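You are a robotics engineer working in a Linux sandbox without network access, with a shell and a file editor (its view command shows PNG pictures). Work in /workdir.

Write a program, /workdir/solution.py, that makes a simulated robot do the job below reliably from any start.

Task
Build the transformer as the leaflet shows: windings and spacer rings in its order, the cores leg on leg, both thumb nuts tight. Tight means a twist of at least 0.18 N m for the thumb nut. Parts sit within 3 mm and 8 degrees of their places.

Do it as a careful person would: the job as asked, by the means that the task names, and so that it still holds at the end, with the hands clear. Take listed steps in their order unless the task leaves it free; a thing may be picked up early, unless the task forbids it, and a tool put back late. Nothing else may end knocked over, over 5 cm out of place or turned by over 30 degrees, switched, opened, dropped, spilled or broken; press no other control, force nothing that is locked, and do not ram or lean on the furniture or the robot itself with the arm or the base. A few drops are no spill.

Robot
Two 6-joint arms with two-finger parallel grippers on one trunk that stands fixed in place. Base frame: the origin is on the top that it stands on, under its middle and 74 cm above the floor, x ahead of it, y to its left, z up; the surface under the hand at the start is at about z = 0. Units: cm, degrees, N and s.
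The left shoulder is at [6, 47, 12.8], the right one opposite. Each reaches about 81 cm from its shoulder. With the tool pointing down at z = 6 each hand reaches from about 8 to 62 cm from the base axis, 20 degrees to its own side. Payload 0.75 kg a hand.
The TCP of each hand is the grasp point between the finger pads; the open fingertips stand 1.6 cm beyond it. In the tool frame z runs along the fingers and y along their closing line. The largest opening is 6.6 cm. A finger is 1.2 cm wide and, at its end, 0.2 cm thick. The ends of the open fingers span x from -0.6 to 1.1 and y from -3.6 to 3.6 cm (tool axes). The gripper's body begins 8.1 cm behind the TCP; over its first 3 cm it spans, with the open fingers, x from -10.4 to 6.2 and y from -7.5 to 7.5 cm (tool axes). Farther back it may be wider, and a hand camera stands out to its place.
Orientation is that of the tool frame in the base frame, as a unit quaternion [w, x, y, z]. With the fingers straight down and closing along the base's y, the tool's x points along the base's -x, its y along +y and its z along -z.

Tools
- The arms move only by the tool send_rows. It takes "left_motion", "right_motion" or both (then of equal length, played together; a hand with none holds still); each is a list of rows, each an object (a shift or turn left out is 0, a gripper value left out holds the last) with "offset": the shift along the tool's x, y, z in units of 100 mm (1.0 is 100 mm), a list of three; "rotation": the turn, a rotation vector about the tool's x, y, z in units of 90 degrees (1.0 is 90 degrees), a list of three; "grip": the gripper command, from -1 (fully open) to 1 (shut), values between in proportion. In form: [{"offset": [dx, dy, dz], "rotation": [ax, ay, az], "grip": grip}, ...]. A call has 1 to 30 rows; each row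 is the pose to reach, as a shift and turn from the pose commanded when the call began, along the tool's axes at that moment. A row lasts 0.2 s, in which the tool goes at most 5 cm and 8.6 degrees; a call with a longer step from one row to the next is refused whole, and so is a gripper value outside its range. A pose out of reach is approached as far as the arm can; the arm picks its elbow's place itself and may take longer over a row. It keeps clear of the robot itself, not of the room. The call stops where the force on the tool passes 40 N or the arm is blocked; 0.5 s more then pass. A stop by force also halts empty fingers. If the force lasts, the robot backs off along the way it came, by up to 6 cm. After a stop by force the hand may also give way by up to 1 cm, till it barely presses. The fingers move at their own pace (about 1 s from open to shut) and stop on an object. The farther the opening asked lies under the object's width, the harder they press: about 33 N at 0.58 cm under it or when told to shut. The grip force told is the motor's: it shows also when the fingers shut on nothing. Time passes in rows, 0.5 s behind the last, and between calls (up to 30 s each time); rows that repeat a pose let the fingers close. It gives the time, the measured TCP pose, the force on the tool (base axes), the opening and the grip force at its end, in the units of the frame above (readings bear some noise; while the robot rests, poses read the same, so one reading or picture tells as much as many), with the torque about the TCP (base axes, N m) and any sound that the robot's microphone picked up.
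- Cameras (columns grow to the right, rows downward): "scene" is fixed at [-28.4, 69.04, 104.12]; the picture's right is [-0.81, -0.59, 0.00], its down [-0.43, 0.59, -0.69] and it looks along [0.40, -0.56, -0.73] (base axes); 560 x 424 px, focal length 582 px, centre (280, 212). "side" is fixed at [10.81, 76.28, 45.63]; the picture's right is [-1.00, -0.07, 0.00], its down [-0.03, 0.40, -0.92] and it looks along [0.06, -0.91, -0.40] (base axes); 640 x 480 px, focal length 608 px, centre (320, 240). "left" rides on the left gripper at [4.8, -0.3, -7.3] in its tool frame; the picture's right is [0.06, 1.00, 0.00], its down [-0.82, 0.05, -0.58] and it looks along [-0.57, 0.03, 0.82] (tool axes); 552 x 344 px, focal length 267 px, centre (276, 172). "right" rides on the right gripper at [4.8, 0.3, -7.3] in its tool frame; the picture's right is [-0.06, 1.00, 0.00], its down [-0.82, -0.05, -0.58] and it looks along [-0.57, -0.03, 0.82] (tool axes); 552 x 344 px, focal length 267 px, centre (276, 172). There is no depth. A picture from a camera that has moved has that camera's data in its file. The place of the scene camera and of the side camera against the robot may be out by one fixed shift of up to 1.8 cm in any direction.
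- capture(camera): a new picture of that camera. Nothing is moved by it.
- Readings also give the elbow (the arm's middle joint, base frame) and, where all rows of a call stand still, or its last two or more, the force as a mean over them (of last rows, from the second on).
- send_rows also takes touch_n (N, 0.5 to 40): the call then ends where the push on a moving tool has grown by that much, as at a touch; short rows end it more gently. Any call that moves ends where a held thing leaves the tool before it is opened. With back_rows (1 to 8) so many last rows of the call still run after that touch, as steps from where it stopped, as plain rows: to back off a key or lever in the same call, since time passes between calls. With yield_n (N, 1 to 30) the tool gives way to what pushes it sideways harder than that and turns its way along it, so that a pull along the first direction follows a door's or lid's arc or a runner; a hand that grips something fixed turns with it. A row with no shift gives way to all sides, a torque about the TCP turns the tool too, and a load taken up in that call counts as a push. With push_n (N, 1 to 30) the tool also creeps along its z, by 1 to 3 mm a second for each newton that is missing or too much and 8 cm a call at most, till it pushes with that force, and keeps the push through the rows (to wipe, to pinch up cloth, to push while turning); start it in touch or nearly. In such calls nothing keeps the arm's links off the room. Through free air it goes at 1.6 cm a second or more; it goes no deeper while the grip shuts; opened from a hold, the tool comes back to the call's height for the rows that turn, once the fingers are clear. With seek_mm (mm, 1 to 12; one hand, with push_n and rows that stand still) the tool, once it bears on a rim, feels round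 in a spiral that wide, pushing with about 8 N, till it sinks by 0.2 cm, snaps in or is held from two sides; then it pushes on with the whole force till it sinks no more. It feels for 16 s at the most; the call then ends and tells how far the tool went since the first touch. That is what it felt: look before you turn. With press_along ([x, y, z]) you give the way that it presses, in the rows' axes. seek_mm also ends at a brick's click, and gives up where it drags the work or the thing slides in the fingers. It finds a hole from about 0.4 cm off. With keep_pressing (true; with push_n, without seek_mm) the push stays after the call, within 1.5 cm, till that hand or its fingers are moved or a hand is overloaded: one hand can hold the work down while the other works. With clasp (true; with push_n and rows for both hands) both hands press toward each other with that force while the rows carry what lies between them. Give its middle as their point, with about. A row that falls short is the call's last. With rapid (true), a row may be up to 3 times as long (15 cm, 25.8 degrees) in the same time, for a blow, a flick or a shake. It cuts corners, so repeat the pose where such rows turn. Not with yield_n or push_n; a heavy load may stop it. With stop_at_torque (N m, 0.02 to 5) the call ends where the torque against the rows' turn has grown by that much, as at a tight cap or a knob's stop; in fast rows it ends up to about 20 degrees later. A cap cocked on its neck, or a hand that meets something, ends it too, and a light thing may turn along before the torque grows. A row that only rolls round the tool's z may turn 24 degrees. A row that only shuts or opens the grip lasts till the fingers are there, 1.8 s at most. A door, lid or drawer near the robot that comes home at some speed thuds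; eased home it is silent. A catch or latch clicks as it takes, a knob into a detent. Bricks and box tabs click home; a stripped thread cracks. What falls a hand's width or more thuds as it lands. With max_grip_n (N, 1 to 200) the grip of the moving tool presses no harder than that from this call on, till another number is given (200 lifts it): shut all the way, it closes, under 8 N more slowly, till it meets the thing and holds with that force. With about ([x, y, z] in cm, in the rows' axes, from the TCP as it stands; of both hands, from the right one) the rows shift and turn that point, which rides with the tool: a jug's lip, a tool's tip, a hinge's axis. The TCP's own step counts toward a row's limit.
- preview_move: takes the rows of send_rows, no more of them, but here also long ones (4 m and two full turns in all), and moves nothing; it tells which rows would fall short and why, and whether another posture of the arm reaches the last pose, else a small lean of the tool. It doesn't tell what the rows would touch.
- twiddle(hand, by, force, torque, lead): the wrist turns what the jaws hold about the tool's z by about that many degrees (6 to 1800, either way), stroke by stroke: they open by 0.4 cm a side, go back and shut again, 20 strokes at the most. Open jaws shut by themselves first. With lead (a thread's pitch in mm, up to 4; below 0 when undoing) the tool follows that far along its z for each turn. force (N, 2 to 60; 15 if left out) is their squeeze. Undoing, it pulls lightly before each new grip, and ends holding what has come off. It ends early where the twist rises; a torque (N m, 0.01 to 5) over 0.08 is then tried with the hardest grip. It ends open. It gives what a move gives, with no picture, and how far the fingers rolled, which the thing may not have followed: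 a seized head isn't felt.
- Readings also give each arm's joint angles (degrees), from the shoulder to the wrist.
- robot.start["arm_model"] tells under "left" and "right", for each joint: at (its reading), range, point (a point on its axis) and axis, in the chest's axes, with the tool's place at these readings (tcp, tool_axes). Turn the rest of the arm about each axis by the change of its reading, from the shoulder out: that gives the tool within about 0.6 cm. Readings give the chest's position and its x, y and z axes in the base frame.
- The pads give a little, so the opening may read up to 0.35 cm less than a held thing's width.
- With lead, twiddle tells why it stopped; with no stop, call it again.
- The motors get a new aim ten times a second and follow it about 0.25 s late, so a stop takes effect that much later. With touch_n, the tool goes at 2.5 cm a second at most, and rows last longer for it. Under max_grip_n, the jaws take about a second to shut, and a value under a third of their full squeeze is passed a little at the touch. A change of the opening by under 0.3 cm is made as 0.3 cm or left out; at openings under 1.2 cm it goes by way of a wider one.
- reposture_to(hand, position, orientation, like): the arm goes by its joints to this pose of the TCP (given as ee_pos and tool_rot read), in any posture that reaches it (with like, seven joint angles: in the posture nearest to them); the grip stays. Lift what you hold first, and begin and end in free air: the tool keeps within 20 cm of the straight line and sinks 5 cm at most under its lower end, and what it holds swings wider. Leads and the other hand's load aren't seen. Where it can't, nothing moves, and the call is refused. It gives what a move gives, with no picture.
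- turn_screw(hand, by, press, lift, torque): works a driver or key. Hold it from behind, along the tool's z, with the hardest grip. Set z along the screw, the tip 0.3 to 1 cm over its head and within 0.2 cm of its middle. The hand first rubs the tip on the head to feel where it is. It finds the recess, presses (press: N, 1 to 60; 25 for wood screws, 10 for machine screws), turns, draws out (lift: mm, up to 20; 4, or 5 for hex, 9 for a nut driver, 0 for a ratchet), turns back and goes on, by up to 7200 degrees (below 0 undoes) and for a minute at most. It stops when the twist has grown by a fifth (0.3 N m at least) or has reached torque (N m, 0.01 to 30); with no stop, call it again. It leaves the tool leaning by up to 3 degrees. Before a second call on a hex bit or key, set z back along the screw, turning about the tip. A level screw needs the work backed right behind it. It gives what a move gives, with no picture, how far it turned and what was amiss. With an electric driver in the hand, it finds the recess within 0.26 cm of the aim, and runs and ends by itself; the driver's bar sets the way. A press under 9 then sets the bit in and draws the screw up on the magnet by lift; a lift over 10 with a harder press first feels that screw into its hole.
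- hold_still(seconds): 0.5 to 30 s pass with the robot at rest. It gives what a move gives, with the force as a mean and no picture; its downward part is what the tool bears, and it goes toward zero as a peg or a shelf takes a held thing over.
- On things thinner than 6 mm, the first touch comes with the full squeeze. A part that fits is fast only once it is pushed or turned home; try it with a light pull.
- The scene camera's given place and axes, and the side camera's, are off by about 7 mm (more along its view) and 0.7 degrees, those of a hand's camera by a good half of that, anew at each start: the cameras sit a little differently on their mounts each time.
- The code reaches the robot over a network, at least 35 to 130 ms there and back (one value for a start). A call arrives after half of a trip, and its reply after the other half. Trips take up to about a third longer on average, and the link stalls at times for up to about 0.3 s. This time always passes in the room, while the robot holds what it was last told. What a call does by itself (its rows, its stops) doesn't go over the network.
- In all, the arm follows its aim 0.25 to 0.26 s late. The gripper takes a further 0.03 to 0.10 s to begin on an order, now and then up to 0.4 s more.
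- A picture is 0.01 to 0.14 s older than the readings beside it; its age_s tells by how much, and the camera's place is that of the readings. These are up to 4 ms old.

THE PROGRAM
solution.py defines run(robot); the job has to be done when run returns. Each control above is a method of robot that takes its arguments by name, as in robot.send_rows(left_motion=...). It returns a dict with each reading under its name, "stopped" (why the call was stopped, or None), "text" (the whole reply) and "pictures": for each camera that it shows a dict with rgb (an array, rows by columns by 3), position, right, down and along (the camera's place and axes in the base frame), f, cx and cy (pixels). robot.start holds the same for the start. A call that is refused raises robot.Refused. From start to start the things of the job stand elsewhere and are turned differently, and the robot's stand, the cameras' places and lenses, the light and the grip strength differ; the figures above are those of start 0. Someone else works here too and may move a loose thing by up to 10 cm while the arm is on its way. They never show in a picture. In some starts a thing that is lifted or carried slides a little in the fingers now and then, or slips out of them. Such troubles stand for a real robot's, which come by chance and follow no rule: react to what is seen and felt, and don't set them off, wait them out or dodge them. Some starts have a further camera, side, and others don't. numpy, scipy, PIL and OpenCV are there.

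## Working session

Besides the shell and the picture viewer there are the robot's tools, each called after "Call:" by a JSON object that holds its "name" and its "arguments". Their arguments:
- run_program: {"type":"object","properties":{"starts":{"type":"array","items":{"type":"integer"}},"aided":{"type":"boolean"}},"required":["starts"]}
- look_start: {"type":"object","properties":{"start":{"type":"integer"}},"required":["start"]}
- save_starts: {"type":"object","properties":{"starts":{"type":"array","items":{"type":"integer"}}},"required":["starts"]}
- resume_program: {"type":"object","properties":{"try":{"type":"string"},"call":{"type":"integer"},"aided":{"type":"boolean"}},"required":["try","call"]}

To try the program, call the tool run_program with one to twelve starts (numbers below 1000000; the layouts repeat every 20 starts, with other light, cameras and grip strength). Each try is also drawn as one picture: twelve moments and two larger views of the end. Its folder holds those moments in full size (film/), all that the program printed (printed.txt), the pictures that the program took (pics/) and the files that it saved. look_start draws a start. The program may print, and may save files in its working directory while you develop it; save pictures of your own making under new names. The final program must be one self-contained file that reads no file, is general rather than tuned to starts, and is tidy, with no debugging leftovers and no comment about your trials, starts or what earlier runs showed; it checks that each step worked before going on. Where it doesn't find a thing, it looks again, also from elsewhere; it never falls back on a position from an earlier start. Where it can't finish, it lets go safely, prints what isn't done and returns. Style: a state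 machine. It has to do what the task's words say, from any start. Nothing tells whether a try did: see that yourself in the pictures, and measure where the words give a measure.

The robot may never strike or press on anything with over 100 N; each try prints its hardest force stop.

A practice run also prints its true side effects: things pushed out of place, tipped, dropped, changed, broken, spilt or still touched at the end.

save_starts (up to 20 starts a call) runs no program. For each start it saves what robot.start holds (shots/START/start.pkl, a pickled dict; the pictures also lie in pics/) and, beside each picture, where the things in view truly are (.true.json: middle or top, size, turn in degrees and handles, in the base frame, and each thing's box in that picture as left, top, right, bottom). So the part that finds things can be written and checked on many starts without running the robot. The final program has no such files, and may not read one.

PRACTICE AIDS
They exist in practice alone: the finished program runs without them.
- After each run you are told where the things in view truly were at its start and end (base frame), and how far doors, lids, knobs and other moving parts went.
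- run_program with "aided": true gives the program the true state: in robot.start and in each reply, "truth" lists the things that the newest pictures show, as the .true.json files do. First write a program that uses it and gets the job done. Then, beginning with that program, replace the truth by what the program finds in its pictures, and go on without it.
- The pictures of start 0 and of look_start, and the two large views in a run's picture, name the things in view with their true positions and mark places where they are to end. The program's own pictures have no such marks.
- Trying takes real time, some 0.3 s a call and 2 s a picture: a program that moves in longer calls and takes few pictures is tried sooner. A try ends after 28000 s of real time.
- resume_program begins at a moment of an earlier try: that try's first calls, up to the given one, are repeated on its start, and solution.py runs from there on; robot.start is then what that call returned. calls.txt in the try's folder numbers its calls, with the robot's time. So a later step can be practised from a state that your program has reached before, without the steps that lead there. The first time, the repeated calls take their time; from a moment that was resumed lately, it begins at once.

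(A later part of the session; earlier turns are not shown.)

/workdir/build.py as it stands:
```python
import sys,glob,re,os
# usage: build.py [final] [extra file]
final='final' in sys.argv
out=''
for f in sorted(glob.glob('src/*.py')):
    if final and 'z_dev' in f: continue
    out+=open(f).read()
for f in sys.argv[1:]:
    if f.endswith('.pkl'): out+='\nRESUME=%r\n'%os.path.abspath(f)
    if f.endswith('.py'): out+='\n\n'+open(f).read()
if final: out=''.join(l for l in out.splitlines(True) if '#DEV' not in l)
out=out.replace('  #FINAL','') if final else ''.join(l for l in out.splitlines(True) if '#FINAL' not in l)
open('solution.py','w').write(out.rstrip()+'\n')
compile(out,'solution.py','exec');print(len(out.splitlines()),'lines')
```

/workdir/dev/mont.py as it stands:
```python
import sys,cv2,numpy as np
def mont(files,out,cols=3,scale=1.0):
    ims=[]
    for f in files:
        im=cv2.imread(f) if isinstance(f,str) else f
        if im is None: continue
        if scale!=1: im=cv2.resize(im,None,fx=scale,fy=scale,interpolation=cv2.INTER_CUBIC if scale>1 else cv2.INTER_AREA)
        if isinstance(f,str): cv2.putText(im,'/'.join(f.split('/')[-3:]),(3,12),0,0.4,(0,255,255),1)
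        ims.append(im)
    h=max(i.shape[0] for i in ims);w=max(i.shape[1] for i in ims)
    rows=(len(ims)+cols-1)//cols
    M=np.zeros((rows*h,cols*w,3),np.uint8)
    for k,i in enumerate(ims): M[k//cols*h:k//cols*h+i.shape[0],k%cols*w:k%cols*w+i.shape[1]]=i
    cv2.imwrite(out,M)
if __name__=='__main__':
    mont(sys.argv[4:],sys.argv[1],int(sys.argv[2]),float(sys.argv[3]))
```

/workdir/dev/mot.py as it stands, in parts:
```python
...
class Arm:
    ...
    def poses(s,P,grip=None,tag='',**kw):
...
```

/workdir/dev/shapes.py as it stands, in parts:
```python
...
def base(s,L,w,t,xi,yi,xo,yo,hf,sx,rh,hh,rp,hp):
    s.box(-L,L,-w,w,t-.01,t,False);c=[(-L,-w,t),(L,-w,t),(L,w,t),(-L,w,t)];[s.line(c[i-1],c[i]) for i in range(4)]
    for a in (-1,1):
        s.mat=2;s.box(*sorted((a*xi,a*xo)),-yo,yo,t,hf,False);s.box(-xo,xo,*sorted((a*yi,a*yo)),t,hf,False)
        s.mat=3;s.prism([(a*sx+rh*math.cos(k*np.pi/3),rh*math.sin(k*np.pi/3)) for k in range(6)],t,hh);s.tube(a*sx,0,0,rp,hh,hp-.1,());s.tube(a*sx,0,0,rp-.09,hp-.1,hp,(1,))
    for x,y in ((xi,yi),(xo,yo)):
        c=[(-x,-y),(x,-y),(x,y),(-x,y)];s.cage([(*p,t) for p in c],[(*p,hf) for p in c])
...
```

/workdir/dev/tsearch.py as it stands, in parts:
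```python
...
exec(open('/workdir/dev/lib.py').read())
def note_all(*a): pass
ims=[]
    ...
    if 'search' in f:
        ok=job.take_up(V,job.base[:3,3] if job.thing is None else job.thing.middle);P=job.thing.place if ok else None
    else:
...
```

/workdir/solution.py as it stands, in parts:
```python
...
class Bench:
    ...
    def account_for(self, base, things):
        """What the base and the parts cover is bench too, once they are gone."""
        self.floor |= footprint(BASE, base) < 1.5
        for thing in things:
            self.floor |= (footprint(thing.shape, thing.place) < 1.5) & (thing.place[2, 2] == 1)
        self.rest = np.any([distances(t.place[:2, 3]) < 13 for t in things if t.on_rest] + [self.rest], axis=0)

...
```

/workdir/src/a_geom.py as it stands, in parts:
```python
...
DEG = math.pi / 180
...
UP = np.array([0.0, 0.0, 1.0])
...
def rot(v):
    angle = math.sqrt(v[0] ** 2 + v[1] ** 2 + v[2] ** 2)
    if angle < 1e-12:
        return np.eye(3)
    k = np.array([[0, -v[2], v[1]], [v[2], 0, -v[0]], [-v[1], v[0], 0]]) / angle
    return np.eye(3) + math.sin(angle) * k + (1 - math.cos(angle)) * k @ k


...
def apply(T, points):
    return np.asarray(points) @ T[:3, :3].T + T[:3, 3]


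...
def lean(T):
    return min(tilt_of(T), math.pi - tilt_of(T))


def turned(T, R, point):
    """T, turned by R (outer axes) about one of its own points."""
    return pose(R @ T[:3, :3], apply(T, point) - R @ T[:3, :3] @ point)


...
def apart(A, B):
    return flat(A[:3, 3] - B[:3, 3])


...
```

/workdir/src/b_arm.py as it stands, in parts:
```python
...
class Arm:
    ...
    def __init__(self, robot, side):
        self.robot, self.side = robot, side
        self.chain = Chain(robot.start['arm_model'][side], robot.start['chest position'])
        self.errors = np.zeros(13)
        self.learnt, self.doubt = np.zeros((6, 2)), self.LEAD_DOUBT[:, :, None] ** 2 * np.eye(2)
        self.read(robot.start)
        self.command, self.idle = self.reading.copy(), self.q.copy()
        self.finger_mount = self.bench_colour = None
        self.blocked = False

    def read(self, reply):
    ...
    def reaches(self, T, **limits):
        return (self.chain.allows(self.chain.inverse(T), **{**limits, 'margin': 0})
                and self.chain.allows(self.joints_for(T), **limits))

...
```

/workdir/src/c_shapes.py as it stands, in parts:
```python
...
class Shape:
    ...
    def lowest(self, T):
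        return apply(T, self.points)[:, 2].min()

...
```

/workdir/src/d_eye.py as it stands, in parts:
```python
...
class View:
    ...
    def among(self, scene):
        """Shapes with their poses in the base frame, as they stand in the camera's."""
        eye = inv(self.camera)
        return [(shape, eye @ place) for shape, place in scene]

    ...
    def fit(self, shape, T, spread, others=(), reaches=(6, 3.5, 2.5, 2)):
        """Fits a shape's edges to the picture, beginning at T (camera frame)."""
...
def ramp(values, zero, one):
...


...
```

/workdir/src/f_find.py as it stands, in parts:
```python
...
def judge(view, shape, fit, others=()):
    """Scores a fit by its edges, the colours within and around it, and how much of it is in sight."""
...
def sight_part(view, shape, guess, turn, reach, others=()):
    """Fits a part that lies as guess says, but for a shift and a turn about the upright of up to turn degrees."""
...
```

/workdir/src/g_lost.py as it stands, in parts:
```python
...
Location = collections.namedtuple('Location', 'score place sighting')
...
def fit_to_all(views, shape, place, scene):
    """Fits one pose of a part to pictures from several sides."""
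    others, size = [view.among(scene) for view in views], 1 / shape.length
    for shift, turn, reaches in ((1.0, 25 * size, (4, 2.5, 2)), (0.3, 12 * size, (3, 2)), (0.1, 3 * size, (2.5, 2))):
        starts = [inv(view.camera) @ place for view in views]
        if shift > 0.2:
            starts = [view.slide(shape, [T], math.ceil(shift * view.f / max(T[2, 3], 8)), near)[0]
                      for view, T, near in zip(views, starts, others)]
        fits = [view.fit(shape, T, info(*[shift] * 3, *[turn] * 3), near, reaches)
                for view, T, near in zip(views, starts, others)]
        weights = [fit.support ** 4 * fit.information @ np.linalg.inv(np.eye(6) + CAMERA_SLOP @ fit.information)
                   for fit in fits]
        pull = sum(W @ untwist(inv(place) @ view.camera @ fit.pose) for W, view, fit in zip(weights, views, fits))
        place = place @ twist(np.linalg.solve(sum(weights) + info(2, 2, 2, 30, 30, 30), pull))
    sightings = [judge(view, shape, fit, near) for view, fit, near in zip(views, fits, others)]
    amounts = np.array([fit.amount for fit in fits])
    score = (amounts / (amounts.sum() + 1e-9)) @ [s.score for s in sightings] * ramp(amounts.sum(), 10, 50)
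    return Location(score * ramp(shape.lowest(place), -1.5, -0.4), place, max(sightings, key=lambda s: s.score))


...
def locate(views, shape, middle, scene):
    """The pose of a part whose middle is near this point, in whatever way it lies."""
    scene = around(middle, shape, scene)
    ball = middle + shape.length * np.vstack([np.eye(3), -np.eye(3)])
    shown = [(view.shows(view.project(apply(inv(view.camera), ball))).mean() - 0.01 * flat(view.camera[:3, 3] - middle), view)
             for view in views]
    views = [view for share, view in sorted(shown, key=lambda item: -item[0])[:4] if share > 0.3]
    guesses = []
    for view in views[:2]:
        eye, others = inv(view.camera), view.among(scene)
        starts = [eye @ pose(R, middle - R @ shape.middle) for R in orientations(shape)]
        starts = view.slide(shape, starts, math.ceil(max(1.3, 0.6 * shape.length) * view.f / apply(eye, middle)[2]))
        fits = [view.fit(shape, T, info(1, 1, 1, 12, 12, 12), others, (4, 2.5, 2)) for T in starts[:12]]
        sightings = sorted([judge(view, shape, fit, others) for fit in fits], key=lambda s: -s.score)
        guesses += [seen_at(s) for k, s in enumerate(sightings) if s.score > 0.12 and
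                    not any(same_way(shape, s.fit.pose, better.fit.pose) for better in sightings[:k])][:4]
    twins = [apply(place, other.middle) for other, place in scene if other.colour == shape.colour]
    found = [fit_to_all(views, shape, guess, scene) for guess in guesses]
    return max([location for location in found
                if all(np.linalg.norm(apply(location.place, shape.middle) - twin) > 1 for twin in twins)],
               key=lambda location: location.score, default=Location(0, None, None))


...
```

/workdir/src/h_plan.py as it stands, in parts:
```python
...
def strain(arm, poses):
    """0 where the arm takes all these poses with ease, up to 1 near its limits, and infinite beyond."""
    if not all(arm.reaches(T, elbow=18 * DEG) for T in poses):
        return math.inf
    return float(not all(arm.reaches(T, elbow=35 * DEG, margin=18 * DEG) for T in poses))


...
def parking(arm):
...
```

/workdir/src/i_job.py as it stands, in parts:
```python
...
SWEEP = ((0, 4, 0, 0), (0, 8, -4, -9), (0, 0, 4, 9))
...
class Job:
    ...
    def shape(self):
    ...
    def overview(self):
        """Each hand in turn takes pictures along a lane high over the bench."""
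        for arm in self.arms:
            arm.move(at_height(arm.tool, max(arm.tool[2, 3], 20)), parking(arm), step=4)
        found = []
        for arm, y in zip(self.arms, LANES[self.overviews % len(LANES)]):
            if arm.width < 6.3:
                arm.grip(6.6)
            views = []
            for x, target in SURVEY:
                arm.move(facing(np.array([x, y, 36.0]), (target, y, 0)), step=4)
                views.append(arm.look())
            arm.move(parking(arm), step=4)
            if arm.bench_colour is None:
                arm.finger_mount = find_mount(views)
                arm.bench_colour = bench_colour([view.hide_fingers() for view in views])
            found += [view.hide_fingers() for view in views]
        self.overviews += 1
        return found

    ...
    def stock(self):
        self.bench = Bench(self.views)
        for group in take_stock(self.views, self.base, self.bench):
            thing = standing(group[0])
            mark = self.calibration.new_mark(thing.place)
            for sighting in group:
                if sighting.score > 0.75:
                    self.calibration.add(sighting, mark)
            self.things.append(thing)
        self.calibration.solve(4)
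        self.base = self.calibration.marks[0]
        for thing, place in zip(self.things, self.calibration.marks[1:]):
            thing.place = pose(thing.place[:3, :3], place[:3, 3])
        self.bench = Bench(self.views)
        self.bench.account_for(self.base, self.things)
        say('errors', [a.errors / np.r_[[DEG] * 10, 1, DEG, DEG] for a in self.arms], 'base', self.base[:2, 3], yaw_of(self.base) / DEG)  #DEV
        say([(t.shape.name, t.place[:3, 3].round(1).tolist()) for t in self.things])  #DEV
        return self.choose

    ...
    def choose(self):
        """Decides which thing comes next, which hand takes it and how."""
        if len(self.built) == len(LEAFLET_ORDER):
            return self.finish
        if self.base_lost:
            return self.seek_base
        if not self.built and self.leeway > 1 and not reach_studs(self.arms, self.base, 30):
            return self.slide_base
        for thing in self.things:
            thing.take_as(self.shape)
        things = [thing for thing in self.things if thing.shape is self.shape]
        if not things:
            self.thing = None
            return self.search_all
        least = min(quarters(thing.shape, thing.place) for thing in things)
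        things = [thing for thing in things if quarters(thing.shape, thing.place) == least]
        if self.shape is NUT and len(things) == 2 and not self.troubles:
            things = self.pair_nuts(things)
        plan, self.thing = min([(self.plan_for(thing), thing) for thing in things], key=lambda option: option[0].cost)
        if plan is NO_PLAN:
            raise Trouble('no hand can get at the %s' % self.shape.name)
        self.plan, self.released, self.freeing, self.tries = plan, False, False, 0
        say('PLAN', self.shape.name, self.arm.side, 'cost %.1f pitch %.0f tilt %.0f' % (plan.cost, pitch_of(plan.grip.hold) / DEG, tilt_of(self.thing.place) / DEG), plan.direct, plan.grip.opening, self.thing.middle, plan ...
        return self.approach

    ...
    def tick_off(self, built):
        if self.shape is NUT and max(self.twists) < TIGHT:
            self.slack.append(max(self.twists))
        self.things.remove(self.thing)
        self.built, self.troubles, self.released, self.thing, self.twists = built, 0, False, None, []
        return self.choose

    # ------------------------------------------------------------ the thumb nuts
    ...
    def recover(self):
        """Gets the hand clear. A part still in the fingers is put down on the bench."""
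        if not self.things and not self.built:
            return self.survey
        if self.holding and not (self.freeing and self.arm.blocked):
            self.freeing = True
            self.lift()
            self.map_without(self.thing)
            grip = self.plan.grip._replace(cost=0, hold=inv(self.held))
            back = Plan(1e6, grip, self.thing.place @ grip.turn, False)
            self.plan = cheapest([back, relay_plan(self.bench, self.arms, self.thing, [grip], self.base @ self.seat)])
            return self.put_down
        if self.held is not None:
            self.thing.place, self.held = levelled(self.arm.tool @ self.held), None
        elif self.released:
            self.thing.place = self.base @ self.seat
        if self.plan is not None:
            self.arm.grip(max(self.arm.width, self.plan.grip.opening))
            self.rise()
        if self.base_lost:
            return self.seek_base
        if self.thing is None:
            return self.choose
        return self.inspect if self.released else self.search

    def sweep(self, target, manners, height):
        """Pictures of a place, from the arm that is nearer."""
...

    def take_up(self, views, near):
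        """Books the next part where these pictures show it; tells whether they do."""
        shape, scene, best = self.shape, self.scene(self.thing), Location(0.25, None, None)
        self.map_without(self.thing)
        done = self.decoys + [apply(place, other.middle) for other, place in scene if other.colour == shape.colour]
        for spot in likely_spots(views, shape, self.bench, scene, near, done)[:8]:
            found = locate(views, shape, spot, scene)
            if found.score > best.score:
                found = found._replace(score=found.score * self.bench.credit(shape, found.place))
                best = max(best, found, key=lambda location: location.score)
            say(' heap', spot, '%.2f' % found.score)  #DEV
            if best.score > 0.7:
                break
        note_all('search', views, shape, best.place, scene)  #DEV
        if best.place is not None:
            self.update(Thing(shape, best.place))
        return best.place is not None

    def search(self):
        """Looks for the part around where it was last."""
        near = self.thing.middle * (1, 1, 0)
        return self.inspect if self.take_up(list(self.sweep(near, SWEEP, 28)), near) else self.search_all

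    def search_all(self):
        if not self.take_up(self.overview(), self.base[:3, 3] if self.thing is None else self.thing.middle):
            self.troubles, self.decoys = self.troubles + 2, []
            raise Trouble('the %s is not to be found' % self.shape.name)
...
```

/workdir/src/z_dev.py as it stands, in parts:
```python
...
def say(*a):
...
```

```bash
cd /workdir && export OMP_NUM_THREADS=1; python3 - <<'E'
p='src/g_lost.py';s=open(p).read()
s=s.replace('''    sightings = [judge(view, shape, fit, near) for view, fit, near in zip(views, fits, others)]
    amounts = np.array([fit.amount for fit in fits])
    score = (amounts / (amounts.sum() + 1e-9)) @ [s.score for s in sightings] * ramp(amounts.sum(), 10, 50)
    return Location(score * ramp(shape.lowest(place), -1.5, -0.4), place, max(sightings, key=lambda s: s.score))
''','''    return weigh(shape, place, [judge(view, shape, fit, near) for view, fit, near in zip(views, fits, others)])


def weigh(shape, place, sightings):
    amounts = np.array([s.fit.amount for s in sightings])
    score = (amounts / (amounts.sum() + 1e-9)) @ [s.score for s in sightings] * ramp(amounts.sum(), 10, 50)
    return Location(score * ramp(shape.lowest(place), -1.5, -0.4), place, max(sightings, key=lambda s: s.score))


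def level_if_alike(views, shape, found, scene):
    """A part that seems to lean a little is taken to lie level, if the pictures bear that out nearly as well."""
    if found.place is None or not 3 * DEG < lean(found.place) < 25 * DEG:
        return found
    axis = np.cross(found.place[:3, 2], UP) * np.sign(found.place[2, 2])
    place = turned(found.place, rot(axis / np.linalg.norm(axis) * lean(found.place)), shape.middle)
    level = weigh(shape, place, [sight_part(view, shape, place, 0, 0.3, view.among(scene)) for view in views])
    say(' level? %.2f %.2f %.0f' % (level.score, found.score, lean(found.place) / DEG))  #DEV
    return level if level.score > 0.93 * found.score else found
''')
s=s.replace('''    return max([location for location in found
                if all(np.linalg.norm(apply(location.place, shape.middle) - twin) > 1 for twin in twins)],
               key=lambda location: location.score, default=Location(0, None, None))
''','''    best = max([location for location in found
                if all(np.linalg.norm(apply(location.place, shape.middle) - twin) > 1 for twin in twins)],
               key=lambda location: location.score, default=Location(0, None, None))
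    return level_if_alike(views, shape, best, scene)
''')
open(p,'w').write(s)
p='src/h_plan.py';s=open(p).read()
s=s.replace('''    """0 where the arm takes all these poses with ease, up to 1 near its limits, and infinite beyond."""
    if not all(arm.reaches(T, elbow=18 * DEG) for T in poses):
        return math.inf
    return float(not all(arm.reaches(T, elbow=35 * DEG, margin=18 * DEG) for T in poses))
''','''    """0 where the arm takes all these poses with ease, more near its limits or where it failed, and infinite beyond."""
    if not all(arm.reaches(T, elbow=18 * DEG) for T in poses):
        return math.inf
    failures = sum(np.linalg.norm(T[:3, 3] - poses[0][:3, 3]) < 7 and np.sum(T[:3, :3] * poses[0][:3, :3]) > 2.8
                   for T in arm.failures)
    return 2.0 * failures + (not all(arm.reaches(T, elbow=35 * DEG, margin=18 * DEG) for T in poses))
''')
open(p,'w').write(s)
p='src/b_arm.py';s=open(p).read()
s=s.replace("        self.blocked = False\n","        self.blocked, self.failures = False, []\n")
open(p,'w').write(s)
p='src/i_job.py';s=open(p).read()
s=s.replace('''        if self.holding and not (self.freeing and self.arm.blocked):
''','''        for arm in self.arms:
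            arm.failures += [arm.tool] * (apart(arm.tool, parking(arm)) > 3)
        if self.holding and not (self.freeing and self.arm.blocked):
''')
s=s.replace('''        self.things.remove(self.thing)
''','''        self.things.remove(self.thing)
        for arm in self.arms:
            arm.failures = []
''')
open(p,'w').write(s)
E
sed -i 's/^def note_all(\*a): pass/def note_all(*a): pass\nArm.failures=[]/' dev/tsearch.py
python3 - <<'E'
import glob,os
for f in sorted(glob.glob('/workdir/runs/027_start74/n/*search.all')): print(os.path.basename(f)[:3],os.path.getsize(f)//100000,end='; ')
E
(python3 dev/tsearch.py 027_start71/33 027_start64/27 027_start64/31 027_start64/148 027_start64/149 > /tmp/h1.txt 2>&1 & python3 dev/tsearch.py 027_start76/171 027_start76/172 027_start76/174 027_start73/22 027_start60/279 > /tmp/h2.txt 2>&1; wait); cat /tmp/h1.txt /tmp/h2.txt | sed 's/array//g;s/  */ /g' | cut -c1-130
```

```text
076 22; 078 22; 084 22; 089 22; 095 22; 100 22; 102 22; 107 22; 109 22; 111 22; 113 22; 115 22; 027_start71/33 spacer ring 3 views; was (([46.72, 16.05, 1.68]), 61)
 level? 1.00 1.00 10
 heap [29.75 -9.59 1.64] 1.00
 -> (([29.71, -9.62, 1.72]), 0) 1s
027_start64/27 copper winding 3 views; was (([16.03, 3.8 , 2.48]), 18)
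 level? 0.87 0.94 7
 heap [15.94 3.89 2.05] 0.94
 -> (([16. , 3.88, 2.41]), 7) 1s
027_start64/31 copper winding 3 views; was (([15.91, 3.91, 2.39]), 3)
 level? 0.79 0.81 4
 score 0.79
 -> (([15.91, 3.91, 2.38]), 0) 1s
027_start64/148 thumb nut 3 views; was (([ 17.14, -10.81, 0.15]), 14)
 level? 0.98 0.83 17
 heap [ 17.25 -10.92 0.58] 0.98
 -> (([ 17.13, -10.82, 0.65]), 0) 1s
027_start64/149 thumb nut 3 views; was (([ 17.35, -11.05, 0.79]), 1)
 score 0.96
 -> (([ 17.35, -11.05, 0.79]), 1) 1s
027_start76/171 thumb nut 14 views; was (([ 9.53, -5.21, 0.79]), 15)
 level? 0.88 0.84 8
 heap [ 9.94 -4.25 2.01] 0.88
 -> (([ 9.58, -5.16, 0.65]), 0) 2s
027_start76/172 thumb nut 3 views; was (([ 9.56, -5.25, 0.78]), 4)
 level? 0.92 0.91 4
 score 0.92
 -> (([ 9.56, -5.24, 0.75]), 0) 1s
027_start76/174 thumb nut 3 views; was (([ 9.56, -5.11, 0.68]), 12)
 level? 0.42 0.46 14
 heap [ 9.76 -5.41 2.11] 0.46
 heap [32.2 -5.2 0.9] 0.00
 -> (([ 9.56, -5.16, 0.8 ]), 14) 1s
027_start73/22 copper winding 3 views; was (([24.14, 24.71, 0.49]), 1)
 score 0.89
 -> (([24.15, 24.72, 0.49]), 1) 1s
027_start60/279 thumb nut 3 views; was (([33.61, -5.12, 10.29]), 4)
 level? 0.71 0.74 4
 score 0.71
 -> (([33.61, -5.13, 10.29]), 0) 2s
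```

```bash
cd /workdir && export OMP_NUM_THREADS=1; python3 - <<'E'
p='src/i_job.py';s=open(p).read()
s=s.replace('''    def take_up(self, views, near):
        """Books the next part where these pictures show it; tells whether they do."""
        shape, scene, best = self.shape, self.scene(self.thing), Location(0.25, None, None)
''','''    def take_up(self, views, near, least):
        """Books the next part where these pictures show it with a score over least; tells whether they do."""
        shape, scene, best = self.shape, self.scene(self.thing), Location(least, None, None)
''')
s=s.replace('''        return self.inspect if self.take_up(list(self.sweep(near, SWEEP, 28)), near) else self.search_all

    def search_all(self):
        if not self.take_up(self.overview(), self.base[:3, 3] if self.thing is None else self.thing.middle):
''','''        self.views = list(self.sweep(near, SWEEP, 28))
        return self.inspect if self.take_up(self.views, near, 0.5) else self.search_all

    def search_all(self):
        """Looks for the part all over the bench, and settles for a poorer likeness."""
        views, self.views = self.views + self.overview(), []
        if not self.take_up(views, self.base[:3, 3] if self.thing is None else self.thing.middle, 0.22):
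''')
s=s.replace('''        self.bench.account_for(self.base, self.things)
        say('errors''','''        self.bench.account_for(self.base, self.things)
        self.views = []
        say('errors''')
s=s.replace('''        self.plan, self.released, self.freeing, self.tries = plan, False, False, 0
''','''        self.plan, self.released, self.freeing, self.tries, self.views = plan, False, False, 0, []
''')
open(p,'w').write(s)
E
sed -i 's/job.thing.middle);P=job/job.thing.middle,.25);P=job/' dev/tsearch.py
python3 build.py && python3 -c "import ast;ast.parse(open('solution.py').read())" && python3 dev/tplan.py 027_start74 027_start71 2>&1 | tail -30 | cut -c1-150
```

```text
2440 lines
errors [array([ 0.02,  0.06,  0.22, -0.42,  0.14, -2.13, -0.  , -0.01,  0.01, -0.01, -0.12,  0.1 ,  0.05]), array([-0.17, -0.5 ,  0.67,  0.65, -0.78, 
[('lower core', [14.7, 5.4, 0.0]), ('upper core', [23.5, 24.3, 0.0]), ('spacer ring', [29.3, -26.8, 1.4]), ('spacer ring', [28.8, -19.6, 1.4]), ('thum
stock 11s
027_start74 base [30.16 -0.  ] 123.3804236612664
Traceback (most recent call last):
  File "/workdir/dev/tplan.py", line 41, in <module>
    job=stocked(d);print(d,'base',job.base[:2,3],yaw_of(job.base)/DEG);play(job)
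                                                                       ~~~~^^^^^
  File "/workdir/dev/tplan.py", line 22, in play
    plan,job.thing=min([(job.plan_for(t),t) for t in things],key=lambda o:o[0].cost)
                         ~~~~~~~~~~~~^^^
  File "/workdir/src/i_job.py", line 202, in plan_for
    return best_plan(self.bench, self.arms, thing, self.base @ self.seat)
  File "/workdir/src/h_plan.py", line 212, in best_plan
    options = grips(bench, arms, thing, GENTLE if upright else GENTLE + STEEP)
  File "/workdir/src/h_plan.py", line 126, in grips
    options.append(Grip(toll + extra + reach_cost(bench, arm, T, opening), arm, turn, inv(place) @ T, width, opening))
                                       ~~~~~~~~~~^^^^^^^^^^^^^^^^^^^^^^^^
  File "/workdir/src/h_plan.py", line 98, in reach_cost
    cost = strain(arm, [T, backed(T, LOOK_BACK)])
  File "/workdir/src/h_plan.py", line 88, in strain
    for T in arm.failures)
             ^^^^^^^^^^^^
AttributeError: 'Arm' object has no attribute 'failures'
```

```bash
cd /workdir && export OMP_NUM_THREADS=1; echo "Arm.failures=[];Arm.blocked=False" >> dev/lib.py; python3 dev/tplan.py 027_start74 2>&1 | tail -14 | cut -c1-400
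```

```text
027_start74 base [30.16 -0.  ] 123.3804236612664
  lower core      left  cost  0.1 pitch   0  4.4 [14.74  5.44]  0.1s Traceback (most recent call last):
  File "/workdir/dev/tplan.py", line 41, in <module>
    job=stocked(d);print(d,'base',job.base[:2,3],yaw_of(job.base)/DEG);play(job)
                                                                       ~~~~^^^^^
  File "/workdir/dev/tplan.py", line 27, in play
    T=job.grasp_pose();arm.q=arm.joints_for(parking(arm));t0=time.process_time()
      ^^^^^^^^^^^^^^
AttributeError: 'Job' object has no attribute 'grasp_pose'
```

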